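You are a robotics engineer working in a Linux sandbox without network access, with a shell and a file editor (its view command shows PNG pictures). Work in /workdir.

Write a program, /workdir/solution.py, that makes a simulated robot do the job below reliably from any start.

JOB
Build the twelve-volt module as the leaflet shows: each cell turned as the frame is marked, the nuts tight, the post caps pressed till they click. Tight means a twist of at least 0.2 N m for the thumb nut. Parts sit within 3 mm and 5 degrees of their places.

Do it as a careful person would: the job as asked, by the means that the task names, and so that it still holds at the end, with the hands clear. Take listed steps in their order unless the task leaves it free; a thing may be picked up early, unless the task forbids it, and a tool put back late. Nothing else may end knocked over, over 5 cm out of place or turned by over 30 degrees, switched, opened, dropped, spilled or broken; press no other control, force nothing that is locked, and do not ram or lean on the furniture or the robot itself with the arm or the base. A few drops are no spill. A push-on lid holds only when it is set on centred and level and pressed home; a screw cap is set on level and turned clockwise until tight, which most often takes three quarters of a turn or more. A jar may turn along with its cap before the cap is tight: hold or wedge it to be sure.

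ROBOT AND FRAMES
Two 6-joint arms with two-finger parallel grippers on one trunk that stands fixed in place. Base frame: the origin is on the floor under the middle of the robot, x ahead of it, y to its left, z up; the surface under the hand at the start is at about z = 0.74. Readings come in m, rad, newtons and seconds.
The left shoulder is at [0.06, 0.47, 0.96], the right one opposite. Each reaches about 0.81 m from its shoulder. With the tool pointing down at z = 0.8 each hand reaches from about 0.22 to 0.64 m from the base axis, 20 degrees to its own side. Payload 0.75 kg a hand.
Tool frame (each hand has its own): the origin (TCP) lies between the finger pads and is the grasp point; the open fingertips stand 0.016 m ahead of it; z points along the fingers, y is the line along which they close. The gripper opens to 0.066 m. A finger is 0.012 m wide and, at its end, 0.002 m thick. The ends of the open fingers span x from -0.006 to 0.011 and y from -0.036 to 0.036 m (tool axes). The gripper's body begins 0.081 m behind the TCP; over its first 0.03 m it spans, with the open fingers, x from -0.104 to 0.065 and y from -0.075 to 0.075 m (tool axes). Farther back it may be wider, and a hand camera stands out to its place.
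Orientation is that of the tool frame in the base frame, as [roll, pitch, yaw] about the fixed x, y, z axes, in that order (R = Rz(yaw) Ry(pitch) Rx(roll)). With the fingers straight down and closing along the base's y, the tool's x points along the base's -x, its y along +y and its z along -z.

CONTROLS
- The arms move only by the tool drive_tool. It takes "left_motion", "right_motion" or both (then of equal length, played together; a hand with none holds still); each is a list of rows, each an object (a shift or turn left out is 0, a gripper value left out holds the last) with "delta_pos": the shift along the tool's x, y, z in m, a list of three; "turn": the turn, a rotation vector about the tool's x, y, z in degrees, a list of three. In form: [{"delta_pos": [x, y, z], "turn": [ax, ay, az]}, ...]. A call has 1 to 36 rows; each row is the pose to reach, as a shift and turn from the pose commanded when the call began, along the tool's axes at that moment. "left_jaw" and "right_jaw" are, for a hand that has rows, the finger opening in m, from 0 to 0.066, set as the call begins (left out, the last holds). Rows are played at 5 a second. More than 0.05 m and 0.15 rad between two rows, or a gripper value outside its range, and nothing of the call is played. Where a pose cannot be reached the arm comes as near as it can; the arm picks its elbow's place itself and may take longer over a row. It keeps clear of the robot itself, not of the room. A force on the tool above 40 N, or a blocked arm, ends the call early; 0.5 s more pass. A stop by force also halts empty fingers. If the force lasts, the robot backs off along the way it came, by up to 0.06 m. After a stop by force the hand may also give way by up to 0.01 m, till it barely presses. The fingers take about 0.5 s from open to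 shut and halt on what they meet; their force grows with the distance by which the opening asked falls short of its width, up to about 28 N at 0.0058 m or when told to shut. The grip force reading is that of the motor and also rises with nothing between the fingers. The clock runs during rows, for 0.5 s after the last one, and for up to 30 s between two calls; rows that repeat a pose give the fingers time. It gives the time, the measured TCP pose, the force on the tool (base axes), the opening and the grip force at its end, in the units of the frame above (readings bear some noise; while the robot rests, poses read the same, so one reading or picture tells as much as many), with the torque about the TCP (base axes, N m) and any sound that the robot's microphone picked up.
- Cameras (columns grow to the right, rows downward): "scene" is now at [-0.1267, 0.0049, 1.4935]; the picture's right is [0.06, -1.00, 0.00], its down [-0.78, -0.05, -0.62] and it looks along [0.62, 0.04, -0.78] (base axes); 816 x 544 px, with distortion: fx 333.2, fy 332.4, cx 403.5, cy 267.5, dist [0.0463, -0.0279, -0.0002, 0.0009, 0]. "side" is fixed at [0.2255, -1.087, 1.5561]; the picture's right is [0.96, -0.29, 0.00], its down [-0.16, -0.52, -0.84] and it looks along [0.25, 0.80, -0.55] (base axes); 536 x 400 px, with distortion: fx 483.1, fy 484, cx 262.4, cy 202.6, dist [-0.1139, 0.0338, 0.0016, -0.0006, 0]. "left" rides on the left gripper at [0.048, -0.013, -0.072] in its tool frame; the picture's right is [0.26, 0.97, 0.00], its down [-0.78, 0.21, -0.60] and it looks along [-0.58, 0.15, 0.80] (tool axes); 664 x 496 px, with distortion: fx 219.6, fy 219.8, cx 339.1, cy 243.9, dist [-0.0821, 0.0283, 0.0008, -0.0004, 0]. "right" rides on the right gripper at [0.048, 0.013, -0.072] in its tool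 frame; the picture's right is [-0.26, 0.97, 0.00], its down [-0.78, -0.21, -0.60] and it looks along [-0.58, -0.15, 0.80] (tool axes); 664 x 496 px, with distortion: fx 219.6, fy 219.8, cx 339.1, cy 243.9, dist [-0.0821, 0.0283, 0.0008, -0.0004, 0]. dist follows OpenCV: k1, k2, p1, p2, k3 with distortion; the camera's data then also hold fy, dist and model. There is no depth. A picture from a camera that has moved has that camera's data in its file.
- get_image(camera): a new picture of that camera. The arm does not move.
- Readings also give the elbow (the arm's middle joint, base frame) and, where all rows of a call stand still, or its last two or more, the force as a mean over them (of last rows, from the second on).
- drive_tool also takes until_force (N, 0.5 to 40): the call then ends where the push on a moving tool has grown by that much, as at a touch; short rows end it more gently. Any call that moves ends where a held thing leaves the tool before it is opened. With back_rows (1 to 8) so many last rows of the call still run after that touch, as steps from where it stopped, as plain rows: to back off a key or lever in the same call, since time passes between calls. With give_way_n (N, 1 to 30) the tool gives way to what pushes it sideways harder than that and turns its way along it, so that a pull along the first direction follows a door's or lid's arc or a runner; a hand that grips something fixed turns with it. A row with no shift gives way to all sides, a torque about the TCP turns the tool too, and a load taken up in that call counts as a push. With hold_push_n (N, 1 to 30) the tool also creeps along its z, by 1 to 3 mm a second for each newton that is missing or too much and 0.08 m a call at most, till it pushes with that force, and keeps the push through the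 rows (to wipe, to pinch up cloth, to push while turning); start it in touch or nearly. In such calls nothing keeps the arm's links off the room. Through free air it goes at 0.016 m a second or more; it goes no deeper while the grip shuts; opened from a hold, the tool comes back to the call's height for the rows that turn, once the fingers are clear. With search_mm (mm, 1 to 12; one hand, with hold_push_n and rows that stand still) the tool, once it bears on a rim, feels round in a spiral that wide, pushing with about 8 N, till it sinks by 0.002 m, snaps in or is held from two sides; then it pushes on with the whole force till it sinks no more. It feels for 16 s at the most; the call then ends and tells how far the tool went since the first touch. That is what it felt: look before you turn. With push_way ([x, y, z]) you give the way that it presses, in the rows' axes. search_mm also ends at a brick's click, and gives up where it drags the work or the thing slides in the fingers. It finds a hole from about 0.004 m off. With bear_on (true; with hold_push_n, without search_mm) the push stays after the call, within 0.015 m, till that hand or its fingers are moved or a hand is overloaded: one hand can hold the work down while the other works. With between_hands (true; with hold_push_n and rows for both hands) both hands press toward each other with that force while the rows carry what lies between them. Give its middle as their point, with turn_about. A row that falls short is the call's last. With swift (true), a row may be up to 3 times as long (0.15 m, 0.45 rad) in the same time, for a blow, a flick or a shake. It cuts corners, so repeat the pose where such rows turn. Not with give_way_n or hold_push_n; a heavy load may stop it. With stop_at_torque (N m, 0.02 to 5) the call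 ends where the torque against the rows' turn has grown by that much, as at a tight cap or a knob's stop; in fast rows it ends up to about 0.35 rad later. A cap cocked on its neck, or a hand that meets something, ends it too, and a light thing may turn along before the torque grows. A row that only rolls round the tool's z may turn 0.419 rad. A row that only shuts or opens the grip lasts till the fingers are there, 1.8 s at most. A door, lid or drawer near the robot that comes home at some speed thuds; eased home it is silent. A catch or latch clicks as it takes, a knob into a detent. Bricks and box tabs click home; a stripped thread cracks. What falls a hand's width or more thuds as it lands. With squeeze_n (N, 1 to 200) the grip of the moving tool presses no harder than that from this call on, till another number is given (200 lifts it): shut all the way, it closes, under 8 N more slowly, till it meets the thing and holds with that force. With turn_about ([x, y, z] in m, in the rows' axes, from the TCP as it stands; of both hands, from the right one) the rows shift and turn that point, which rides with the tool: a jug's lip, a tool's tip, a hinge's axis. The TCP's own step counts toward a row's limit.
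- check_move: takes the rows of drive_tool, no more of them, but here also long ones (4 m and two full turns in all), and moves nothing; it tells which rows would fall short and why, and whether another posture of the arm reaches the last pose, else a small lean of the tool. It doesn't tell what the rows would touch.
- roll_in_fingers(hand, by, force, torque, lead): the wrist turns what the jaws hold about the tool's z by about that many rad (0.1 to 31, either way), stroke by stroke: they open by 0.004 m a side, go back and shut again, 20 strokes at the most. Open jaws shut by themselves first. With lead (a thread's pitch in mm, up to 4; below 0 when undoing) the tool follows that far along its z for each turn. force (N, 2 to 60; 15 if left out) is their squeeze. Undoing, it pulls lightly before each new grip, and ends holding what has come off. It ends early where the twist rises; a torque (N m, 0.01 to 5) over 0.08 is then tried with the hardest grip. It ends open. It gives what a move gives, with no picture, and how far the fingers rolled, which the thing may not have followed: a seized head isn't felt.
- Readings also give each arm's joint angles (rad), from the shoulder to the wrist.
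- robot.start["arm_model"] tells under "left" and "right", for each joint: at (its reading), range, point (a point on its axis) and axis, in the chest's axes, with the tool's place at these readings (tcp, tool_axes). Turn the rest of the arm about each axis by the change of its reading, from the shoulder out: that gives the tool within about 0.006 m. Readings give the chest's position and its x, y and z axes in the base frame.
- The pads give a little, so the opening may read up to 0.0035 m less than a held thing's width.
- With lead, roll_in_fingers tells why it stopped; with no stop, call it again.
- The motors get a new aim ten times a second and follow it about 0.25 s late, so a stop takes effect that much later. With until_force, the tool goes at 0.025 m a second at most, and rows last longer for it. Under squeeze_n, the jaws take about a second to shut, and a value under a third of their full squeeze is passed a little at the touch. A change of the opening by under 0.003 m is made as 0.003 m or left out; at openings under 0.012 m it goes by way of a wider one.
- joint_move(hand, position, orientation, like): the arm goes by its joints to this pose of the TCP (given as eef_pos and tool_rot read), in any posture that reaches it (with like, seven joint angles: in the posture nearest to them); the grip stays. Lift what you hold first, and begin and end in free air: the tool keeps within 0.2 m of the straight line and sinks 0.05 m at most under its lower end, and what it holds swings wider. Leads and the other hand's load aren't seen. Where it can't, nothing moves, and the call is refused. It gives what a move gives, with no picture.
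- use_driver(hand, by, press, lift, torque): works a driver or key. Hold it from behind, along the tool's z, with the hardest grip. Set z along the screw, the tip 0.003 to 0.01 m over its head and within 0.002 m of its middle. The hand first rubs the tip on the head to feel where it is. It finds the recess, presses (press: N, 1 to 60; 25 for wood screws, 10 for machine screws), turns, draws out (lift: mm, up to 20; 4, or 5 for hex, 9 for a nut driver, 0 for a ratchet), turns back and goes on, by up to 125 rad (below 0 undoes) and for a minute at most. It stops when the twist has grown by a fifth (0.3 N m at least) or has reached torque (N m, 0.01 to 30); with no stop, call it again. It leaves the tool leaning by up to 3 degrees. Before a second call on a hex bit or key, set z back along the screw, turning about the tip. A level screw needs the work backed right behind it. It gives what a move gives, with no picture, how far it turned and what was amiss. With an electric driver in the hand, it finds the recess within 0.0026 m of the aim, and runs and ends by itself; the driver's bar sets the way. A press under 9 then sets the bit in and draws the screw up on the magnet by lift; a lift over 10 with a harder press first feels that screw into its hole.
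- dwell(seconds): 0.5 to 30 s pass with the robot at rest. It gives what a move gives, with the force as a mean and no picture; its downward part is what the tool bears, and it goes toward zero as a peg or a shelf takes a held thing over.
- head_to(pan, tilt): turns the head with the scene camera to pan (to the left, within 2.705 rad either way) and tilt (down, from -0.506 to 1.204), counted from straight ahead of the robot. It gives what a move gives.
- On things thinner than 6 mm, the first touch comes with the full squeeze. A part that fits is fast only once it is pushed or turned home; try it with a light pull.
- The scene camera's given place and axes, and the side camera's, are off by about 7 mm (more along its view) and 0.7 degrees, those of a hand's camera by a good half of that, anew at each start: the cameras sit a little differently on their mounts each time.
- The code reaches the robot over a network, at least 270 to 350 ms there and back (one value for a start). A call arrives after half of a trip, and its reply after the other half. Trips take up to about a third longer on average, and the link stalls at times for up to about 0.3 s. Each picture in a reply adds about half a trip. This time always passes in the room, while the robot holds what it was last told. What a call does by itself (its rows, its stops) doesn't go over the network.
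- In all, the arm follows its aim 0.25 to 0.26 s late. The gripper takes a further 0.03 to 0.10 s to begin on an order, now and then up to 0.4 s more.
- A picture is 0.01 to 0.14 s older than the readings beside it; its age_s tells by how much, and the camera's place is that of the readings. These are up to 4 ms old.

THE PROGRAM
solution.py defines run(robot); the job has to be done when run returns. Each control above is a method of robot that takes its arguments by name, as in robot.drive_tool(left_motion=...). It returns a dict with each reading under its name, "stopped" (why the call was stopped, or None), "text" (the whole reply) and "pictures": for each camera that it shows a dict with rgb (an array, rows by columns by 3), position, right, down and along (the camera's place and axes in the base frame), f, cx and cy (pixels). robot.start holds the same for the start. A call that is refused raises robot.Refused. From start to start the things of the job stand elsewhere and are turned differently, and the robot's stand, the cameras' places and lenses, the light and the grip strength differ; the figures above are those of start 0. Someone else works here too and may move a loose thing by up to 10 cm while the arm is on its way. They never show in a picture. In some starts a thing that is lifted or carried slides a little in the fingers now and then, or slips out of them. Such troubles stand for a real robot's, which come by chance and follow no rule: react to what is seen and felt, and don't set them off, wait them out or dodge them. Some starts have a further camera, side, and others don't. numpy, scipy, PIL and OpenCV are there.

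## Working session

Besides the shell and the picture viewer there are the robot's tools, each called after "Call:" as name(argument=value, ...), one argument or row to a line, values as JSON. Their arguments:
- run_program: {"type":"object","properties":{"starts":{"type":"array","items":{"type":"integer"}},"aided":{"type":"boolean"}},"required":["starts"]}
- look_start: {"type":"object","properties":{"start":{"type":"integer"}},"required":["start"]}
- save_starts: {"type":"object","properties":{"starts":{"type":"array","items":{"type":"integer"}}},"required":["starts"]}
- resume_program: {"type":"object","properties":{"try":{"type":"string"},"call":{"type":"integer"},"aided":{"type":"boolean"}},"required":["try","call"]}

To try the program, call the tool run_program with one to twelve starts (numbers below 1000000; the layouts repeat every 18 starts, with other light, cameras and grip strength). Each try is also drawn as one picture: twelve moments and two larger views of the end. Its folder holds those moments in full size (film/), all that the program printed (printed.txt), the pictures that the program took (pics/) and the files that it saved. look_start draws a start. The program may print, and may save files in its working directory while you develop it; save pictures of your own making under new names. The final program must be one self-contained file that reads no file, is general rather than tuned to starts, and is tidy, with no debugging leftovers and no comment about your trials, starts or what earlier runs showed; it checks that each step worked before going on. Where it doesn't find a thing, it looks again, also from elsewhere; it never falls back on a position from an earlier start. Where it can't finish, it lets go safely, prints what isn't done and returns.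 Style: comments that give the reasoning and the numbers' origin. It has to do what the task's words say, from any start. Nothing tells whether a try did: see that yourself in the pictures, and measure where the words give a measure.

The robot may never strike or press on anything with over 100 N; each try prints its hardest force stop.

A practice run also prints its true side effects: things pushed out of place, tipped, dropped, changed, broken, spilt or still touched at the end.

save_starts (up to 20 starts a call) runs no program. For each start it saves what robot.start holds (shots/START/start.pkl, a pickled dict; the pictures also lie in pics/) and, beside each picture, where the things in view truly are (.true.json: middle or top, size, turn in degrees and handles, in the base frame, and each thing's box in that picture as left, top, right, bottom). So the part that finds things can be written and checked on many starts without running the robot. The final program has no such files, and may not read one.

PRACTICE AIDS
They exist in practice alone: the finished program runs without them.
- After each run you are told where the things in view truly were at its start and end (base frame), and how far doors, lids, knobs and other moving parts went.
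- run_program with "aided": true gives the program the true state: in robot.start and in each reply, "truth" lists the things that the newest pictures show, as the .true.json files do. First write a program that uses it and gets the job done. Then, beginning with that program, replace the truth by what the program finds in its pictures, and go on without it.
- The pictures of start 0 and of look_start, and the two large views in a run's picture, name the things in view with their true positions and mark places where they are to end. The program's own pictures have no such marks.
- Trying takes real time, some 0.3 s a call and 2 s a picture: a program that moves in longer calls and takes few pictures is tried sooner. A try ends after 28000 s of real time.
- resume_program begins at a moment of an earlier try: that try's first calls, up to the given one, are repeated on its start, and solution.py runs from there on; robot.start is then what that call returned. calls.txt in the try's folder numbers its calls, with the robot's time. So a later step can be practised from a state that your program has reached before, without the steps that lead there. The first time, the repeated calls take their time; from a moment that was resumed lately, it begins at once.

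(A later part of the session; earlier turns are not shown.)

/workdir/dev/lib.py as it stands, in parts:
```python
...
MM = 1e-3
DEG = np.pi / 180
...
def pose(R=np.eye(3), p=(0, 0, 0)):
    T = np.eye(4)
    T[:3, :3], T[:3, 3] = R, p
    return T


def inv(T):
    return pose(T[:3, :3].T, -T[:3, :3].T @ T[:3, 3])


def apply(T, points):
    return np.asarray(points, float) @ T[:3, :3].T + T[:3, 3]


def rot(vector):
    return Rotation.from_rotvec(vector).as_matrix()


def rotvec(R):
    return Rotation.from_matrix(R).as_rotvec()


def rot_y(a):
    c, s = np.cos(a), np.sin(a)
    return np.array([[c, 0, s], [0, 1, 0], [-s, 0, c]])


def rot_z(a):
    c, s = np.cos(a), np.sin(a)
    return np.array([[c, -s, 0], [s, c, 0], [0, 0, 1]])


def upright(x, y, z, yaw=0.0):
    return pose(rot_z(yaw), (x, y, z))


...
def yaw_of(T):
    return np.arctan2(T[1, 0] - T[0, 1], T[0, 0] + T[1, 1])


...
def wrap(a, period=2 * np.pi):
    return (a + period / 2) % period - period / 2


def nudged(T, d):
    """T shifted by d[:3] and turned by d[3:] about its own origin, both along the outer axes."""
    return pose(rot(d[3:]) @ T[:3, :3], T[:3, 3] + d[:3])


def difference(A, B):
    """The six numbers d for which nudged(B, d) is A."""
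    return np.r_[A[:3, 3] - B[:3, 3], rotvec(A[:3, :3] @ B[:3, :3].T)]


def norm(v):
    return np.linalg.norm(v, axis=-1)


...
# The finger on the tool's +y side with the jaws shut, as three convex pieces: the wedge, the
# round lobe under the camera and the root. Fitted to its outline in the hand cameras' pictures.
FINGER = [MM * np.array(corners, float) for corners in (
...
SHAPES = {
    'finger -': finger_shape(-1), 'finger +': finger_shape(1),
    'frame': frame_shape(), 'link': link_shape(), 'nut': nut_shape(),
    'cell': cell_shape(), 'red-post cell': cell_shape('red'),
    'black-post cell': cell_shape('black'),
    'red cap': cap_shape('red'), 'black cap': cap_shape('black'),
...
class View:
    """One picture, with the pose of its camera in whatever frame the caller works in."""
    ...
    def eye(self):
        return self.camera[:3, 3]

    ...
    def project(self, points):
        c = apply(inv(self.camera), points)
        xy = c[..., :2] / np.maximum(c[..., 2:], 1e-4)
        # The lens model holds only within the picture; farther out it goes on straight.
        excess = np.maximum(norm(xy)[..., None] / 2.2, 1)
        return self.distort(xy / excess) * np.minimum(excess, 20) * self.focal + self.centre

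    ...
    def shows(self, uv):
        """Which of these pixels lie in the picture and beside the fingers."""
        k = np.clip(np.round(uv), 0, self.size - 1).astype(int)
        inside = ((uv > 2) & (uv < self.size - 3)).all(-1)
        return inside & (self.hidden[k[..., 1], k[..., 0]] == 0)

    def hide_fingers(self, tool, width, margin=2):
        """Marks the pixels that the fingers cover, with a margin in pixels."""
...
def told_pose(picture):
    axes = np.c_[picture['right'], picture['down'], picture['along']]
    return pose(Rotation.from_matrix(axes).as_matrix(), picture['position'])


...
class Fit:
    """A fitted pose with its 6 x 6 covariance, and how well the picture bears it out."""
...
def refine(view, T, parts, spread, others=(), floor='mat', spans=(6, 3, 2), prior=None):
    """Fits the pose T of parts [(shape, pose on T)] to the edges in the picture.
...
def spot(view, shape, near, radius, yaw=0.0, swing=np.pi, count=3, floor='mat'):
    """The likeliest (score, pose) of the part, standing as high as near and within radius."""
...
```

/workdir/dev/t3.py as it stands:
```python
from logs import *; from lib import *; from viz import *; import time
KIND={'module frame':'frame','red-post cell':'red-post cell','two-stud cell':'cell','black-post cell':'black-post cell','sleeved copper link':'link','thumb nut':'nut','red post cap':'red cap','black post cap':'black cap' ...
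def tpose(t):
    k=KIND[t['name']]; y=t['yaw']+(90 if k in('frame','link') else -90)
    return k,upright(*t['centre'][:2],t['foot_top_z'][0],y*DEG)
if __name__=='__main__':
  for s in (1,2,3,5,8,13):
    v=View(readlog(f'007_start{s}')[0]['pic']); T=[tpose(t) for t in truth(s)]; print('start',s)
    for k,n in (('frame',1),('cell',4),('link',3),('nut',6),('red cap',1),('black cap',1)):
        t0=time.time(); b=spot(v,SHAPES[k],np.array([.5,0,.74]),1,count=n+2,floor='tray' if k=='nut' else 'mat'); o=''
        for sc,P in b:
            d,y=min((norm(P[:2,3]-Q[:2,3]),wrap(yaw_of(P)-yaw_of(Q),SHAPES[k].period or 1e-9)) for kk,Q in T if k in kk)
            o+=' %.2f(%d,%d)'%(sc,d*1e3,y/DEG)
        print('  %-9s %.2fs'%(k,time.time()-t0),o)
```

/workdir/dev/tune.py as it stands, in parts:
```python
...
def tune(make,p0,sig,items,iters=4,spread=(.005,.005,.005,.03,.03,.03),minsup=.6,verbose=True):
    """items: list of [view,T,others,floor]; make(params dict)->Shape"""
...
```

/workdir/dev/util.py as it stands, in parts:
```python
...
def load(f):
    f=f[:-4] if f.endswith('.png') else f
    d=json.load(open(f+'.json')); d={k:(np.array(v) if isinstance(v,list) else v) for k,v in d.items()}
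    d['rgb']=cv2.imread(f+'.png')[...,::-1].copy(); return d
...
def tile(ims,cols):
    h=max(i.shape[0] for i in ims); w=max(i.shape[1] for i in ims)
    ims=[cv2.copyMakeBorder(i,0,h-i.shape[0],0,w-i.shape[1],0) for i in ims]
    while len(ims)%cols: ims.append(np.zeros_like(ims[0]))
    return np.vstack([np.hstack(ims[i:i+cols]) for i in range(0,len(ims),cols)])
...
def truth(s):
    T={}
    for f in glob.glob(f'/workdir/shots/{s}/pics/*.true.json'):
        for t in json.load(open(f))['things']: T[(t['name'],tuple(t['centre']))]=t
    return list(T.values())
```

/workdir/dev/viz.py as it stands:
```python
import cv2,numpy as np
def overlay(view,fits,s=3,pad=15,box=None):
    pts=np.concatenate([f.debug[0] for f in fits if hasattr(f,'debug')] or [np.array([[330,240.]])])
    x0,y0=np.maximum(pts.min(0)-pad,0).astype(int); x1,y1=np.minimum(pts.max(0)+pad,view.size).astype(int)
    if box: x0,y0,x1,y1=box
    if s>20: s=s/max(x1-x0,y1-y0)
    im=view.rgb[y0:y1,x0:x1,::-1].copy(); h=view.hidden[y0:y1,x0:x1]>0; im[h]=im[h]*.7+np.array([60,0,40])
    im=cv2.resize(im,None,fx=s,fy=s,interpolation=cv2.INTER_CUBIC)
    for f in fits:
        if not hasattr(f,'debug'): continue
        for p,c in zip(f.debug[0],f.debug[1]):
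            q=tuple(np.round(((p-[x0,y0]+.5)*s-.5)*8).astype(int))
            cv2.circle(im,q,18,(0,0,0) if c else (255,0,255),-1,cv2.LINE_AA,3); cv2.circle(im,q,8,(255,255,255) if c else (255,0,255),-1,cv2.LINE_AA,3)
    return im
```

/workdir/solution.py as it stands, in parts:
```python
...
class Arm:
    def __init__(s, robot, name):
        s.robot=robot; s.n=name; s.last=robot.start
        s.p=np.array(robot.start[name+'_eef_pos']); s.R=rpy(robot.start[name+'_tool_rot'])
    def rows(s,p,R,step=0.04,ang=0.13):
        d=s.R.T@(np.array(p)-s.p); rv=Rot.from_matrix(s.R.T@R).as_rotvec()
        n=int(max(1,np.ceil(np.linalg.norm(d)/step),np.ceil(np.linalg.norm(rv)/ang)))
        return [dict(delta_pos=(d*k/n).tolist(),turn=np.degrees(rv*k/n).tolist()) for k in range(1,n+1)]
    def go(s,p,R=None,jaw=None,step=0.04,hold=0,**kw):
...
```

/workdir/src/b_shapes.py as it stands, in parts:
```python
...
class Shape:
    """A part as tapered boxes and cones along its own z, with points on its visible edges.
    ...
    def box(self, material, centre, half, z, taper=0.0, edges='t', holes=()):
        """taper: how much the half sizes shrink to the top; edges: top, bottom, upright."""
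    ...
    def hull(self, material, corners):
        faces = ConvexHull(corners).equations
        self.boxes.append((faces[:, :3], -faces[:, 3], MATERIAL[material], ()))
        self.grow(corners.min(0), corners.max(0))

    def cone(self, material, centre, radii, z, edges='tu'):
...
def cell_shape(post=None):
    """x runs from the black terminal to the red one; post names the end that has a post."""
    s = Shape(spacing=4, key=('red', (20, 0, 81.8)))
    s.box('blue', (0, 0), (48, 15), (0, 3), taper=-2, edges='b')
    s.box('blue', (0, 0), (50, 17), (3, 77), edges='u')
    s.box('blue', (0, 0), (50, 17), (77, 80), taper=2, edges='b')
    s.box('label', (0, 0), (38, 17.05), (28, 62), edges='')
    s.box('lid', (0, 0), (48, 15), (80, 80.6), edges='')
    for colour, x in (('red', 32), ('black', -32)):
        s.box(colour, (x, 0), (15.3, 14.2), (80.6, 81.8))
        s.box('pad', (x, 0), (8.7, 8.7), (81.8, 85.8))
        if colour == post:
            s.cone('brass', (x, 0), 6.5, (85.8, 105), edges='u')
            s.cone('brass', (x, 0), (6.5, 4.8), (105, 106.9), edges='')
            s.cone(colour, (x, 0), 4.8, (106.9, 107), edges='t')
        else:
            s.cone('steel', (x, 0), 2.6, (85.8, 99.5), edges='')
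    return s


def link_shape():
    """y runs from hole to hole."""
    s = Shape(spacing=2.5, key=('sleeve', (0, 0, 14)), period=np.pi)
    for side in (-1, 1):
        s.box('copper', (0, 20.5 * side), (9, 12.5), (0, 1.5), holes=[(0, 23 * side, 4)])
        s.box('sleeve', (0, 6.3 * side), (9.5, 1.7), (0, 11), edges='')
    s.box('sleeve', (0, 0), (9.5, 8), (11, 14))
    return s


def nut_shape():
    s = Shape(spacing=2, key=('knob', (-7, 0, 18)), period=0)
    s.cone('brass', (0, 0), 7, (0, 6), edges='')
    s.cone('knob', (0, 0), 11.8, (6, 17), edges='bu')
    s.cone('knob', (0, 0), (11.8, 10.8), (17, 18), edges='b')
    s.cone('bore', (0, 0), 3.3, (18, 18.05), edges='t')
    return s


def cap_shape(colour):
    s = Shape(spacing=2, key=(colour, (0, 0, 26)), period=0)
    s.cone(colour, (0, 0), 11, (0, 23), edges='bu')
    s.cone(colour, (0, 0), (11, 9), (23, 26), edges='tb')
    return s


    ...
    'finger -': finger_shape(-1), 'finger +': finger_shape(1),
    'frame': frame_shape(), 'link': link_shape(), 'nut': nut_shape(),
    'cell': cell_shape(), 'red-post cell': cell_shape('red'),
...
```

```bash
cd /workdir && cat > src/e_arm.py <<'E'
# ------------------------------------------------------------------ the arms

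class Setback(Exception):
    """A step did not go as it should; the caller may look again and retry."""


# Lengths and ranges are those of the robot's arm model, less a margin for the joints' play.
# The joints: waist, shoulder, elbow, forearm roll, wrist pitch, tool roll. A wrist pitch near
# zero is left out, since the two rolls line up there.
SHOULDERS = {'left': (0.06, 0.47, 0.96), 'right': (0.06, -0.47, 0.96)}
UPPER_ARM, FOREARM, HAND = np.array([0.0595, 0, 0.3]), 0.3, 0.1998
LOWEST = np.array([-2.0, -1.2, 0.3, -2.0, 0.3, -2.95])
HIGHEST = np.array([2.0, 1.2, 2.7, 2.0, 2.12, 2.95])
REACH = 0.598               # from shoulder to wrist; 0.606 is the straight arm
DOWN = np.diag([-1., 1, -1])


def hand_pose(p, yaw=0.0, lean=(0, 0, 0)):
    """Fingers down and closing along y, then turned by yaw, then leant by a rotation vector."""
    return pose(rot(lean) @ rot_z(yaw) @ DOWN, p)


def lean_of(T):
    axis = np.cross([0, 0, -1], T[:3, 2])
    return axis / np.sinc(np.arccos(np.clip(-T[2, 2], -1, 1)) / np.pi)


class Arm:
    """Kinematics and motion. Poses are true ones, as far as the joints' offsets are known."""

    def __init__(self, robot, name):
        self.robot, self.name, self.shoulder = robot, name, np.array(SHOULDERS[name])
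        self.offsets = np.zeros(6)          # true joint angles less their readings
        self.learnt = np.zeros((2, 6))      # corrections to play(), rising and falling
        self.held = None
        self.note(robot.start)
        self.aim, self.adrift = self.angles, True
        self.told_mount = inv(self.tool) @ told_pose(robot.start['pictures'][name])
        self.mount = self.told_mount

    def chain(self, q):
        """The tool's pose, and a point on and the direction of each joint's axis."""
        upper = rot_z(q[0]) @ rot_y(q[1])
        fore = upper @ rot_y(q[2]) @ rot_z(q[3])
        R = fore @ rot_y(q[4]) @ rot_z(q[5])
        elbow = self.shoulder + upper @ UPPER_ARM
        wrist = elbow + FOREARM * fore[:, 2]
        return (pose(R, wrist + HAND * R[:, 2]),
                np.array([self.shoulder, self.shoulder, elbow, wrist, wrist, wrist]),
                np.array([[0, 0, 1], upper[:, 1], upper[:, 1], fore[:, 2], fore[:, 1], R[:, 2]]))

    def forward(self, q):
        return self.chain(q)[0]

    def wrist(self, T):
        return T[:3, 3] - HAND * T[:3, 2] - self.shoulder

    def inverse(self, T):
        """Joint angles for a pose, with the elbow up."""
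        w, upper = self.wrist(T), norm(UPPER_ARM)
        crank = np.arctan2(UPPER_ARM[0], UPPER_ARM[2])
        bend = np.arccos(np.clip((w @ w - upper ** 2 - FOREARM ** 2) / (2 * upper * FOREARM), -1, 1))
        waist = np.arctan2(w[1], w[0])
        shoulder = (np.arctan2(norm(w[:2]), w[2]) - crank
                    - np.arctan2(FOREARM * np.sin(bend), upper + FOREARM * np.cos(bend)))
        M = (rot_z(waist) @ rot_y(shoulder + bend + crank)).T @ T[:3, :3]
        return np.array([waist, shoulder, bend + crank, np.arctan2(M[1, 2], M[0, 2]),
                         np.arccos(np.clip(M[2, 2], -1, 1)), np.arctan2(M[2, 1], -M[2, 0])])

    def readings_for(self, T):
        q = self.inverse(T) - self.offsets
        return np.r_[q[:5], wrap(q[5])]

    def reaches(self, T, spare=0.0):
        if norm(self.wrist(T)) > REACH - spare:
            return False
        q = self.readings_for(T)
        return ((q > LOWEST + spare) & (q < HIGHEST - spare)).all()

    def leant_into_reach(self, T):
        """T, leant about the TCP just enough to bring the wrist within reach."""
        if norm(self.wrist(T)) <= REACH:
            return T
        out = T[:3, 3] - self.shoulder
        allowed = np.arccos(min(1, (out @ out + HAND ** 2 - REACH ** 2) / (2 * HAND * norm(out))))
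        axis = np.cross(T[:3, 2], out)
        excess = np.arccos(T[:3, 2] @ out / norm(out)) - allowed
        return nudged(T, np.r_[0, 0, 0, axis / norm(axis) * excess])

    def sway(self, point):
        """How a pose at this point, riding on the tool, changes with each joint (6 x 6)."""
        _, points, axes = self.chain(self.angles + self.offsets)
        return np.c_[np.cross(axes, point - points), axes].T

    @property
    def tool(self):
        return self.forward(self.angles + self.offsets)

    def note(self, reply):
        R = Rotation.from_euler('xyz', reply[self.name + '_tool_rot']).as_matrix()
        self.angles = self.inverse(pose(R, reply[self.name + '_eef_pos']))
        self.width = reply[self.name + '_width']
        return reply

    def play(self, q):
        """Reading less command of each joint after it has risen (row 0) and fallen (row 1).

        Friction grows with a joint's load, so the shoulder's play grows with the reach.
        """
        T = self.forward(q)
        reach = norm((T[:3, 3] - HAND / 2 * T[:3, 2] - self.shoulder)[:2])
        return self.learnt + 1e-3 * np.array([[-3, 4, 0, -4, -4, -4], [3, 95 * reach, 13, 4, 4, 4]])

    def unwound_yaw(self, T):
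        """The tool's yaw, counted so that a turn between two of them stays in the roll's range."""
        q = self.readings_for(T)
        return q[0] - q[5] + wrap(yaw_of(rot(-lean_of(T)) @ T[:3, :3] @ DOWN) - q[0] + q[5])

    def line(self, A, B, pace, ease=False):
        """Poses on the straight way from A to B, pace apart; with ease, closer at the end."""
        a, b = (np.r_[T[:3, 3], self.unwound_yaw(T), lean_of(T)] for T in (A, B))
        n = int(max(norm((b - a)[:3]) / pace, norm((b - a)[3:]) / 0.135)) + 1
        steps = np.arange(1., n + 1)
        if ease:
            steps = np.r_[steps[:-1], n - 0.25, n]
        return [self.leant_into_reach(hand_pose(c[:3], c[3], c[4:]))
                for c in a + np.outer(steps / n, b - a)]

    def drive(self, aims, jaw=None, **options):
        """Commands these joint angles in turn, in as many rows and calls as the limits ask."""
        steps = [self.aim]
        for aim in aims:
            d = difference(self.forward(aim), self.forward(steps[-1]))
            n = int(max(norm(d[:3]) / 0.048, norm(d[3:]) / 0.147)) + 1
            steps += list(np.linspace(steps[-1], aim, n + 1)[1:])
        if jaw is not None:
            options[self.name + '_jaw'] = float(np.clip(jaw, 0, 0.066))
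        for first in range(1, len(steps), 36):
            back, chunk = inv(self.forward(self.aim)), steps[first:first + 36]
            rows = [{'delta_pos': M[:3, 3].tolist(), 'turn': (rotvec(M[:3, :3]) / DEG).tolist()}
                    for M in (back @ self.forward(aim) for aim in chunk)]
            reply = self.note(self.robot.drive_tool(**{self.name + '_motion': rows}, **options))
            self.aim = chunk[-1]
            if reply['stopped'] or 'hold_push_n' in options:
                self.lose_aim()
            if reply['stopped']:
                break
        return reply

    def lose_aim(self):
        """For when the robot has changed its own command: the next free move shows where to."""
        self.aim, self.adrift = self.angles - self.play(self.angles).mean(0), True

    def follow(self, goals, pace=0.04, free=True, **options):
        """Goes through the goals, with each joint's command ahead of it by its play.

        free: nothing is touched, so what is left over shows the play.
        """
        aims, aim, anchor, way, start = [], self.aim, self.angles, np.zeros(6), self.tool
        for goal in goals:
            for k, T in enumerate(self.line(start, goal, pace, ease=goal is goals[-1])):
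                q = self.readings_for(T)
                moved = np.abs(q - anchor) > 1e-3
                way = np.where(moved, np.sign(q - anchor), way)
                aim = np.where(way == 0, aim, q - np.where(way > 0, *self.play(q)))
                # Take up the slack first, or the joints would not set off together.
                slack = np.where(way == 0, aim, aim - (q - anchor))
                if k == 0 and np.abs(slack - (aims[-1] if aims else self.aim)).max() > 0.01:
                    aims.append(slack)
                aims.append(aim)
                anchor = np.where(moved, q, anchor)
            start = goal
        reply = self.drive(aims, **options)
        LOG.append(dict(what='follow', arm=self.name, q=self.angles, aim=self.aim, want=q, way=way, free=free, adrift=self.adrift, learnt=self.learnt.copy(), held=self.held and self.held.kind, call=CALLS[0]))  # DEV
        if free and not reply['stopped']:
            miss = self.angles - self.aim - np.where(way > 0, *self.play(self.angles))
            if self.adrift:
                self.aim, self.adrift = self.aim + miss * (way != 0), False
            else:
                self.learnt += 0.5 * np.clip(miss, -0.02, 0.02) * np.array([way > 0, way < 0])
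        return reply

    def move(self, *goals, within=None, **options):
        """A free move, repeated while the TCP ends farther than within from the last goal."""
        for _ in range(5):
            stopped = self.follow(goals, **options)['stopped']
            if stopped:
                raise Setback(f'the {self.name} arm stopped: {stopped}')
            miss = difference(self.leant_into_reach(goals[-1]), self.tool)
            if within is None or max(norm(miss[:3]), 0.06 * norm(miss[3:])) < within:
                return
            goals = goals[-1:]

    def jump(self, T):
        """A move by joints, in free air. It also makes the command known again."""
        aim = self.readings_for(T)
        goal = self.forward(aim)
        self.note(self.robot.joint_move(
            hand=self.name, position=goal[:3, 3].tolist(),
            orientation=Rotation.from_matrix(goal[:3, :3]).as_euler('xyz').tolist()))
        self.aim, self.adrift = aim, False

    def jaws(self, width, **options):
        return self.drive([self.aim] * 2, jaw=width, **options)

    def look(self):
        picture = self.robot.get_image(camera=self.name)['pictures'][self.name]
        self.angles = self.inverse(told_pose(picture) @ inv(self.told_mount))
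        view = View(picture, self.tool @ self.mount)
        view.hide_fingers(self.tool, self.width)
        LOG.append(dict(what='look', arm=self.name, camera=view.camera, tool=self.tool, width=self.width, q=self.angles, call=CALLS[0]))  # DEV
        return view

    def calibrate_camera(self):
        """Finds how the camera sits on the hand from the fingertips' edges at three openings."""
        # The task gives the camera's errors: some 4 mm and 0.4 degrees.
        fit = Fit(np.eye(4), np.diag(np.repeat([4 * MM, 0.4 * DEG], 3) ** 2))
        for width, spans in ((0.066, (24, 12, 5, 2)), (0.045, (5, 2)), (0.024, (5, 2))):
            if abs(self.width - width) > MM:
                self.jaws(width)
            view = self.look()
            view.camera, view.hidden[:] = self.told_mount, 0
            fingers = [(SHAPES['finger -'], upright(0, -self.width / 2, 0)),
                       (SHAPES['finger +'], upright(0, self.width / 2, 0))]
            fit = refine(view, fit.T, fingers, fit.covariance, spans=spans)
            say('fingers', self.name, fit.support, fit.T[:3, 3] / MM)  # DEV
            if fit.support < 0.5:
                raise Setback('the fingertips do not show clearly')
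        self.mount = inv(fit.T) @ self.told_mount


E
cat > dev/devtools.py <<'E'
# ---- development harness (prepended in dev builds only)
import pickle, time, os, sys, traceback
import numpy as np
np.set_printoptions(precision=2, suppress=True, linewidth=200)
LOG, CALLS, CLOCK, REPLIES = [], [0], [0.0], []
SAY = [None]
def say(*a):
    line = '[%3d %6.1f] ' % (CALLS[0], CLOCK[0]) + ' '.join(('%.3f' % x if isinstance(x, float) else str(x)) for x in a)
    if SAY[0]: SAY[0].write(line + '\n'); SAY[0].flush()
    else: print(line)
class Spy:
    """Wraps the robot: counts calls, records replies."""
    def __init__(self, robot):
        self._robot, self.start, self.Refused = robot, robot.start, robot.Refused
        self.truth = robot.start.get('truth'); self.cpu = time.process_time()
    def __getattr__(self, name):
        if name.startswith('_'): raise AttributeError(name)
        f = getattr(self._robot, name)
        def call(**kw):
            think = time.process_time() - self.cpu
            r = f(**kw); CALLS[0] += 1; CLOCK[0] = r.get('time', CLOCK[0])
            slim = {k: v for k, v in r.items() if k not in ('pictures',)}
            slim['pictures'] = {c: {k: v for k, v in p.items() if k != 'rgb'} for c, p in (r.get('pictures') or {}).items()}
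            REPLIES.append(dict(call=CALLS[0], name=name, kw=kw, reply=slim, think=think))
            if r.get('truth') and name == 'get_image': self.truth = r['truth']
            if r.get('stopped'): say('STOPPED', name, r['stopped'])
            extra = [l for l in r['text'].split('\n') if name != 'get_image' and not l.startswith(('time:', 'left_', 'right_', 'chest', 'head pan', 'left joints', 'right joints', 'truth'))]
            if extra: say('TEXT', name, ' | '.join(extra)[:700])
            self.cpu = time.process_time()
            return r
        return call
    def __getstate__(self): return {}
def dump():
    pickle.dump(dict(log=LOG, replies=REPLIES), open('log.pkl', 'wb'))
E
cat > build.py <<'E'
"""build.py -> dev/lib.py ; build.py dev extra.py... -> dev solution ; build.py final -> final solution"""
import glob,sys,re
src=''.join(open(f).read() for f in sorted(glob.glob('/workdir/src/*.py')))
dev=open('/workdir/dev/devtools.py').read()
open('/workdir/dev/lib.py','w').write(dev+src)
if len(sys.argv)>1:
    if sys.argv[1]=='final':
        out=''.join(l for l in src.splitlines(True) if '.debug' not in l and '# DEV' not in l)
    else:
        out=dev+src+''.join(open(f).read() for f in sys.argv[2:])
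    open('/workdir/solution.py','w').write(out.rstrip()+'\n')
E
cat runs/008_start1/calls.txt | head -8; cat runs/008_start1/printed.txt | cut -c1-400 | head -20; ls runs/008_start1 runs/008_start1/pics | head -30
```

```text
1 2.6 s joint_move
2 4.9 s joint_move
3 7.8 s drive_tool
4 8.2 s get_image
5 10.0 s drive_tool
6 10.4 s get_image
7 12.2 s drive_tool
8 12.6 s get_image
joint_move [0.25, 0.55, 1.05] time: 2.6
left_eef_pos: [0.2521, 0.5494, 1.0467]
left_tool_rot: [-3.135, -0.017, -3.14]
left_force: [5.8, 1.6, 3.9]
left_moment: [-0.12, 0.2, 0.06]
left_width: 0.0659
left_gripper_force: 0.1
left_joint angles: [-0.393, -0.489, 0.0, 2.08, 0.0, 1.569, -0.393]
left_elbow: [-0.021, 0.4361, 1.2531]
right_eef_pos: [0.3732, -0.1888, 0.9978]
right_tool_rot: [-3.135, -0.007, -3.141]
right_force: [0.7, 1.2, 0.8]
right_moment: [-0.2, 0.11, -0.02]
right_width: 0.0659
right_gripper_force: 0.2
right_joint angles: [0.731, 0.227, 0.0, 1.482, 0.0, 1.443, 0.731]
right_elbow: [0.154, -0.3858, 1.239]
chest positi
joint_move [0.25, -0.55, 1.05] time: 4.9
left_eef_pos: [0.2515, 0.5498, 1.0463]
runs/008_start1:
calls.txt
film
film.png
log.pkl
pics
printed.txt
solution.py

runs/008_start1/pics:
000_left.json
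000_left.png
000_right.json
000_right.png
000_scene.json
000_scene.png
000_side.json
000_side.png
005_left.json
005_left.png
007_left.json
007_left.png
009_left.json
009_left.png
012_left.json
012_left.png
014_left.json
014_left.png
017_left.json
017_left.png
```

```bash
cd /workdir && python3 - <<'E'
p='src/b_shapes.py'; s=open(p).read()
s=s.replace("""def cap_shape(colour):""","""def tray_shape():
    s = Shape(spacing=8, key=('tray', (0, 0, 4)), period=np.pi)
    s.box('tray', (0, 0), (64, 89), (0, 4), edges='')
    for side in (-1, 1):
        s.box('tray', (62.5 * side, 0), (1.5, 89), (4, 9))
        s.box('tray', (0, 87.5 * side), (64, 1.5), (4, 9))
    return s


def cap_shape(colour):""")
s=s.replace("'nut': nut_shape(),","'nut': nut_shape(), 'tray': tray_shape(),")
open(p,'w').write(s)
E
python3 build.py && cd dev && cat > tune_small.py <<'E'
from t4 import *; from tune import *
import lib
# views of run 006 with the camera corrected by the fingers where possible; poses free
tr={}
things=[tpose(t) for t in truth(0)]
items={}
ims=[]
for f in sorted(glob.glob('../runs/006_start0/pics/0*_*t.png')):
    n=int(f.split('/')[-1][:3]); c='left' if 'left' in f else 'right'
    if n<18: continue
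    pic=load(f); tool=told_pose(pic)@inv(NOM[c]); v=View(pic); v.hide_fingers(tool,.066,10)
    for k,T in things:
        sh=SHAPES[k]; cc=apply(T,(sh.low+sh.high)/2)
        if k=='frame' or norm(cc-v.eye)>.19 or not v.shows(v.project(cc)): continue
        fl='tray' if k=='nut' else 'mat'
        b=spot(v,sh,T[:3,3],.022,yaw_of(T),8*DEG,1,fl)
        if not b: continue
        ft=refine(v,b[0][1],[(sh,np.eye(4))],[.008,.008,.008,.04,.04,.1],spans=(10,6,3,2),floor=fl)
        if ft.support>.45 and ft.count>25:
            items.setdefault(k,[]).append([v,ft.T,[],fl]); print(n,k,round(b[0][0],2),round(ft.support,2),ft.count,(difference(ft.T,T)*[1e3,1e3,1e3,57,57,57]).round(1))
            if sum(1 for i in ims if i[0]==k)<2 and ft.count>50: ims.append((k,overlay(v,[ft],330)))
pickle.dump(items,open('small_items.pkl','wb'))
cv2.imwrite('../pics/m.png',tile([i[1] for i in ims],4))
E
python3 tune_small.py | awk '{a[$2]=a[$2]" "$0"\n"} END{for(k in a) printf a[k]}' | cut -c1-110 | awk 'NR%2==0'
```

```text
 71 nut 0.8 0.91 55 [-1.2 -3.3 -2.9  0.2  2.2 -0. ]
 71 nut 0.85 0.99 72 [-2.9 -1.6 -1.1  0.9  0.5 -0. ]
 74 nut 0.77 0.84 74 [-1.3 -2.4 -1.7  3.6  7.2 -0.1]
 74 nut 0.67 0.94 47 [-1.6  0.2 -0.2 -0.1  1.  -0. ]
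 76 nut 0.23 0.88 60 [ 2.2 -0.9 -1.9 -0.6 -0.4  0. ]
 79 nut 0.49 1.0 47 [-5.  -4.2 -2.9 -0.1  0.2 -0. ]
 79 nut 0.76 0.83 66 [-6.7 -3.7 -1.5 -1.5  1.   0.1]
 25 cell 0.71 0.85 183 [-0.6  4.5  2.5  2.1 -0.7 -2.5]
 27 cell 0.54 0.61 77 [ 4.8  1.6  6.2  3.8 -2.7 -3.6]
 39 cell 0.6 0.89 112 [ 4.2  9.8  3.1  5.7 -2.2 -3. ]
 52 red cap 0.84 0.94 99 [ 0.2 -0.5  4.4  1.  -2.2  0. ]
 56 red cap 0.64 0.95 85 [-4.2 -6.8  2.6  0.6 -1.3 -0. ]
 39 red-post cell 0.81 0.77 194 [-1.7  1.1  4.4  2.4 -0.6 -2.2]
 81 link 0.8 0.92 108 [ 0.6 -2.8 -1.3  1.  -1.5  1.9]
 86 link 0.69 0.86 95 [ 3.6  0.8 -4.5  1.6 -2.8  3. ]
 92 link 0.87 1.0 106 [-2.3 -2.4 -2.6 -3.   2.3  2.3]
 18 black cap 0.78 1.0 64 [ 0.1  1.9  1.7  1.1 -0.4 -0. ]
 54 black cap 0.68 0.74 72 [-4.3 -0.1 -3.3  9.7  2.5 -0.2]
 61 black cap 0.74 0.78 76 [-1.1 -1.2  0.1 -0.1  0.6 -0. ]
```

View /workdir/pics/m.png

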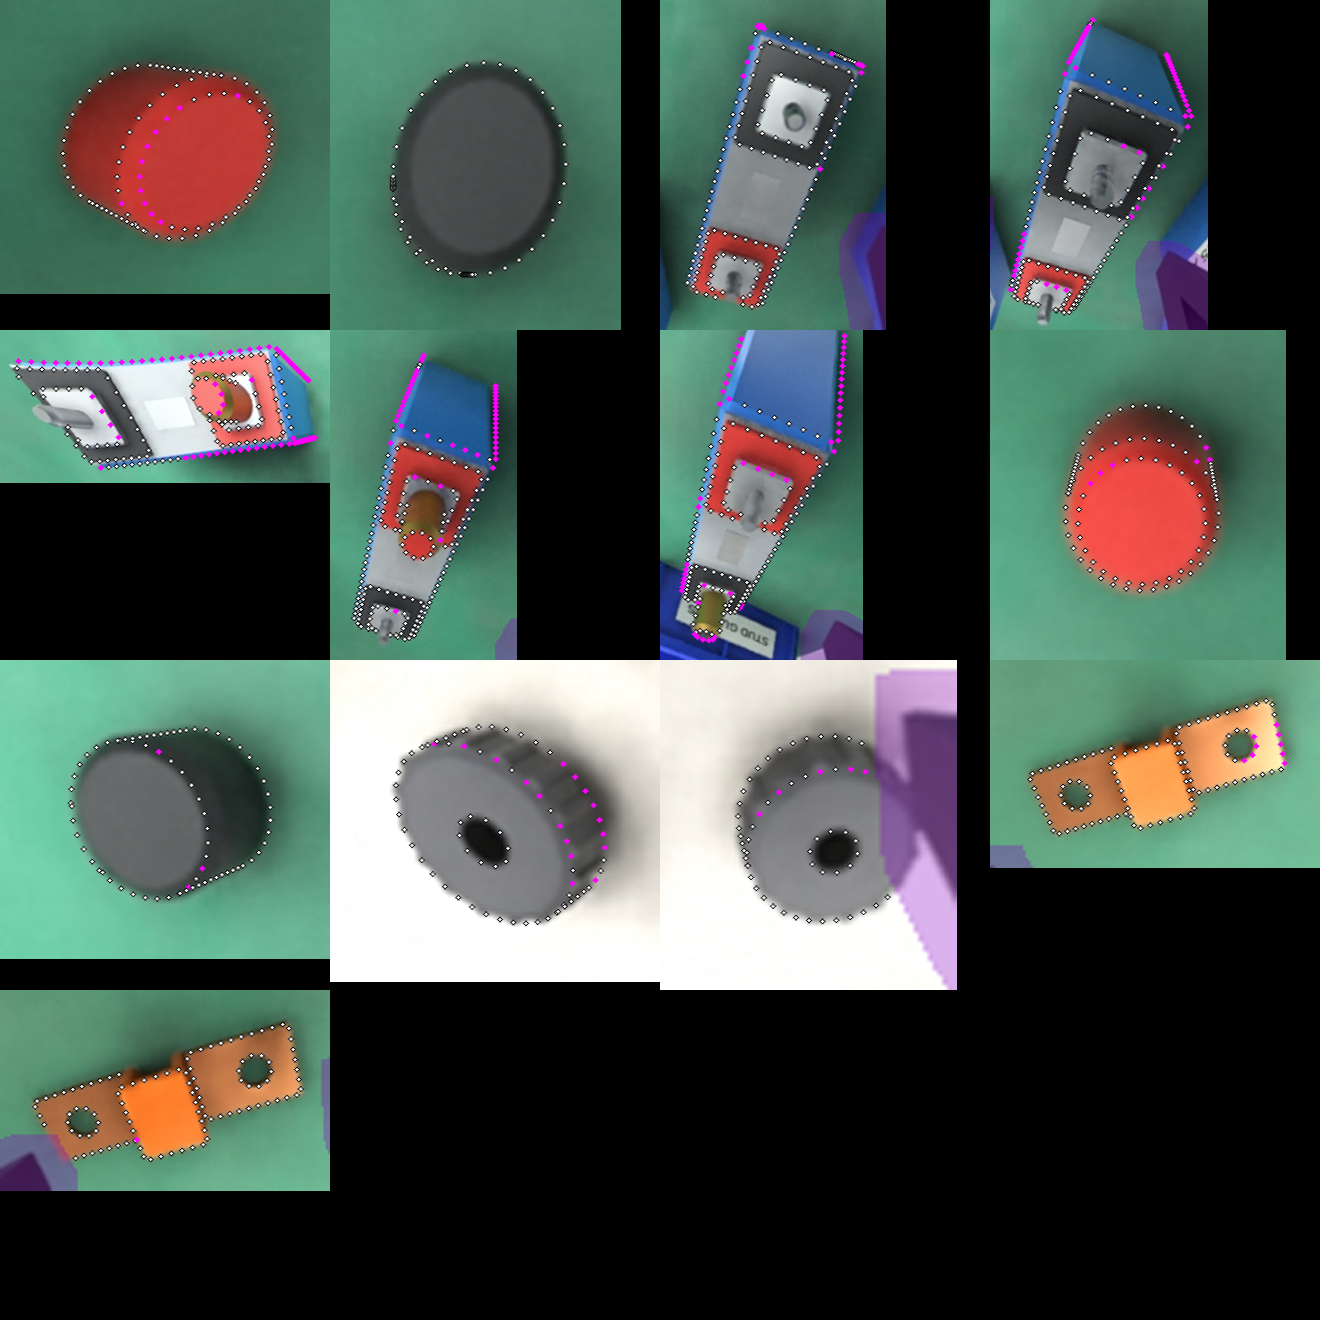

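```bash
cd /workdir/dev && cat > tune2.py <<'E'
from tune import *; import pickle,itertools,sys
from viz import overlay
items=pickle.load(open('small_items.pkl','rb'))
def mkcell(post):
  def cell(c=2,hy=17,hx=50,H=80,ix=15.3,iy=14.2,iz=81.8,ic=32,px=8.7,pz=85.8,r=6.5,r2=4.8,zp=107,z2=105):
    s = Shape(spacing=4, key=('red', (20, 0, 81.8)))
    ring=[(hx,hy-c),(hx-c,hy),(c-hx,hy),(-hx,hy-c),(-hx,c-hy),(c-hx,-hy),(hx-c,-hy),(hx,c-hy)]
    ends=[(x*(hx-c),y*(hy-c),z) for x in(-1,1) for y in(-1,1) for z in(0,H)]
    s.hull('blue',MM*np.array([(*p,z) for p in ring for z in(c,H-c)]+ends))
    for p,q in zip(ring,np.roll(ring,1,0)):
        s.line(MM*np.r_[p,c],MM*np.r_[p,H-c])
        for z in (c,H-c):
            if norm(p-q)>9: s.line(MM*np.r_[p,z],MM*np.r_[q,z])
    s.box('label', (0, 0), (38, hy+.05), (28, 62), edges='')
    s.box('lid', (0, 0), (48, 15), (80, 80.6), edges='')
    for colour, k in (('red', 1), ('black', -1)):
        x=32*k
        s.box(colour, (ic*k, 0), (ix, iy), (80.6, iz))
        s.box('pad', (x, 0), (px, px), (iz, pz))
        if colour == post:
            s.cone('brass', (x, 0), r, (pz, z2), edges='u')
            s.cone('brass', (x, 0), (r, r2), (z2, zp-.1), edges='')
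            s.cone(colour, (x, 0), r2, (zp-.1, zp), edges='t')
        else: s.cone('steel', (x, 0), 2.6, (pz, 99.5), edges='')
    return s
  return cell
for it in items['cell']+items['red-post cell']: it.append((.005,.005,.005,.03,.03,.03))
p=tune(mkcell(None),dict(c=2,hy=17,hx=50,H=80,ix=15.3,iy=14.2,iz=81.8,ic=32,px=8.7,pz=85.8),dict(H=.5),items['cell'],verbose=True,iters=5)
p2=tune(mkcell('red'),dict(p,r=6.5,r2=4.8,zp=107,z2=105),dict(H=.5,z2=.1),items['red-post cell'],verbose=False)
def link(ty=33,tx=9,hr=4,sx=9.5,sy=8,H=14,t=1.5):
    s = Shape(spacing=2.5)
    for side in (-1, 1):
        s.box('copper', (0, (ty+8)/2 * side), (tx, (ty-8)/2), (0, t), holes=[(0, 23 * side, hr)])
        s.box('sleeve', (0, (sy-1.7) * side), (sx, 1.7), (0, 11), edges='')
    s.box('sleeve', (0, 0), (sx, sy), (11, H))
    return s
tune(link,dict(ty=33,tx=9,hr=4,sx=9.5,sy=8,H=14),{},items['link'],verbose=False)
def nut(r=11.8,z0=6,z1=17,b=3.3):
    s = Shape(spacing=2)
    s.cone('brass', (0, 0), 7, (0, z0), edges='')
    s.cone('knob', (0, 0), r, (z0, z1), edges='bu')
    s.cone('knob', (0, 0), (r, r-1), (z1, 18), edges='b')
    s.cone('bore', (0, 0), b, (18, 18.05), edges='t')
    return s
tune(nut,dict(r=11.8,z0=6,z1=17,b=3.3),dict(r=.2,z1=.4),items['nut'],verbose=False)
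def cap(r=11,z1=23,r2=9,z0=0):
    s = Shape(spacing=2)
    s.cone('red', (0, 0), r, (z0, z1), edges='bu')
    s.cone('red', (0, 0), (r, r2), (z1, 26), edges='tb')
    return s
tune(cap,dict(r=11,z1=23,r2=9,z0=0.01),dict(r=.1),items['red cap'],verbose=False)
S=mkcell(None)(**p); ims=[]
for v,T,*_ in items['cell'][:8]: ims.append(overlay(v,[refine(v,T,[(S,np.eye(4))],[.005,.005,.005,.03,.03,.03])],400))
cv2.imwrite('../pics/m.png',tile(ims,4))
E
python3 tune2.py; grep -h -o '"name": "[a-z -]*", "centre": [^]]*], "size": [^]]*]' ../shots/*/pics/*.true.json | sed 's/"centre": [^]]*]//' | sort | uniq -c
```

```text
0 support 0.757 rms 0.465 n 5
1 support 0.685 rms 0.393 n 4
2 support 0.728 rms 0.312 n 5
3 support 0.744 rms 0.293 n 5
4 support 0.766 rms 0.314 n 5
c=3.12(0.22) hy=17.35(0.05) hx=50.06(0.07) H=80.73(0.37) ix=15.48(0.03) iy=14.75(0.04) iz=82.05(0.41) ic=32.10(0.04) px=9.04(0.02) pz=85.88(0.42)
c=3.12(0.17) hy=17.31(0.07) hx=50.37(0.18) H=80.50(0.43) ix=15.51(0.05) iy=14.70(0.04) iz=81.90(0.57) ic=32.15(0.07) px=9.09(0.04) pz=85.45(0.58) r=6.99(0.05) r2=5.10(0.04) zp=107.29(0.61) z2=105.00(0.10)
ty=33.16(0.06) tx=9.13(0.02) hr=3.74(0.03) sx=9.72(0.04) sy=7.96(0.03) H=12.57(0.09)
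r=11.89(0.10) z0=6.89(0.10) z1=16.85(0.05) b=3.07(0.03)
r=11.00(0.09) z1=22.72(0.08) r2=9.29(0.08) z0=0.26(0.26)
     72 "name": "black post cap", , "size": [0.022, 0.022, 0.026]
     72 "name": "black-post cell", , "size": [0.034, 0.1, 0.107]
     72 "name": "module frame", , "size": [0.23, 0.146, 0.045]
     72 "name": "red post cap", , "size": [0.022, 0.022, 0.026]
     72 "name": "red-post cell", , "size": [0.034, 0.1, 0.107]
    216 "name": "sleeved copper link", , "size": [0.066, 0.019, 0.014]
    432 "name": "thumb nut", , "size": [0.025, 0.024, 0.018]
    144 "name": "two-stud cell", , "size": [0.034, 0.1, 0.1]
```

```bash
cd /workdir && python3 - <<'E'
p='src/b_shapes.py'; s=open(p).read()
a=s.index("    s.box('blue', (0, 0), (48, 15), (0, 3)"); b=s.index("def link_shape")
s=s[:a]+"""    # A block of 100 x 34 x 80.5 with all edges chamfered.
    ring = np.array([(50, 14.4), (47.3, 17.1), (-47.3, 17.1), (-50, 14.4)])
    ring = np.r_[ring, -ring]
    s.hull('blue', MM * np.array([(*p, z) for p in ring for z in (2.7, 77.8)]
                                 + list(itertools.product((-47.3, 47.3), (-14.4, 14.4), (0, 80.5)))))
    for p, q in zip(ring, np.roll(ring, 1, 0)):
        s.line(MM * np.r_[p, 2.7], MM * np.r_[p, 77.8])
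        for z in (2.7, 77.8):
            s.line(MM * np.r_[p, z], MM * np.r_[q, z])
    s.box('label', (0, 0), (38, 17.15), (28, 62), edges='')
    s.box('lid', (0, 0), (48, 15), (80.5, 80.7), edges='')
    for colour, x in (('red', 32), ('black', -32)):
        s.box(colour, (x, 0), (15.5, 14.6), (80.7, 82))
        s.box('pad', (x, 0), (9, 9), (82, 85.8))
        if colour == post:
            s.cone('brass', (x, 0), 7, (85.8, 105), edges='u')
            s.cone('brass', (x, 0), (7, 5), (105, 106.9), edges='')
            s.cone(colour, (x, 0), 5, (106.9, 107), edges='t')
        else:
            s.cone('steel', (x, 0), 2.6, (85.8, 99.5), edges='')
    return s


"""+s[b:]
s=s.replace("holes=[(0, 23 * side, 4)]","holes=[(0, 23 * side, 3.75)]").replace("(9.5, 8), (11, 14))","(9.6, 8), (11, 13.2))").replace("(9.5, 1.7), (0, 11)","(9.6, 1.7), (0, 11)")
s=s.replace("7, (0, 6), edges='')","7, (0, 6.8), edges='')").replace("11.8, (6, 17)","11.9, (6.8, 17)").replace("(11.8, 10.8), (17, 18)","(11.9, 10.9), (17, 18)").replace("3.3, (18, 18.05)","3.05, (18, 18.05)")
s=s.replace("11, (0, 23), edges='bu')","11, (0, 22.8), edges='bu')").replace("(11, 9), (23, 26), edges='tb')","(11, 9.2), (22.8, 26), edges='tb')")
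open(p,'w').write(s)
E
python3 build.py; cd dev; cat > tune3.py <<'E'
from t4 import *; from tune import *
items=[];ims=[]
for f in ('071','074','076','079'):
    pic=load(f'../runs/006_start0/pics/{f}_right'); tool=told_pose(pic)@inv(NOM['right']); v=View(pic); v.hide_fingers(tool,.066,10)
    nuts=[T for k,T in map(tpose,truth(0)) if k=='nut']; c=np.mean([T[:3,3] for T in nuts],0); T=upright(c[0],c[1],.74,1*DEG)
    parts=[(SHAPES['nut'],inv(T)@N) for N in nuts]
    f1=refine(v,T,parts,[.008,.008,.008,.04,.04,.1],spans=(16,10,6,3,2),floor='tray')
    ft=refine(v,f1.T,[(SHAPES['tray'],np.eye(4))],[.004,.004,.0003,.003,.003,.02],spans=(10,6,3,2))
    print(f1.support,ft.support,difference(ft.T,f1.T)*1e3); items.append([v,ft.T,[],'mat',(.004,.004,.0003,.003,.003,.02),f1.T]); ims.append(overlay(v,[f1,ft],500))
def tray(hx=64,hy=89,H=9):
    s = Shape(spacing=8)
    s.box('tray', (0, 0), (hx, hy), (0, 4), edges='')
    for side in (-1, 1):
        s.box('tray', ((hx-1.5) * side, 0), (1.5, hy), (4, H))
        s.box('tray', (0, (hy-1.5) * side), (hx, 1.5), (4, H))
    return s
tune(tray,dict(hx=64,hy=89,H=9),{},items,minsup=.1,iters=8)
cv2.imwrite('../pics/m.png',tile(ims,2))
E
python3 tune3.py
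```

```text
0.9621451104100947 0.8 [  2.32  -3.68   0.09  -1.72  -1.09 -13.13]
0.9067796610169492 0.7777777777777778 [  2.27  -3.44   0.38  -2.35  -2.87 -10.87]
0.9170731707317074 0.44 [  0.58  -0.64   1.24   1.29 -13.26  47.3 ]
0.7708333333333334 1.0 [ 1.28  0.97 -0.49 -2.62 -1.74 -7.45]
0 support 0.753 rms 0.345 n 4
1 support 0.786 rms 0.302 n 4
2 support 0.759 rms 0.359 n 4
3 support 0.835 rms 0.295 n 4
4 support 0.835 rms 0.286 n 4
5 support 0.835 rms 0.284 n 4
6 support 0.839 rms 0.286 n 4
7 support 0.839 rms 0.286 n 4
hx=63.44(0.27) hy=85.30(0.37) H=10.33(0.47)
```

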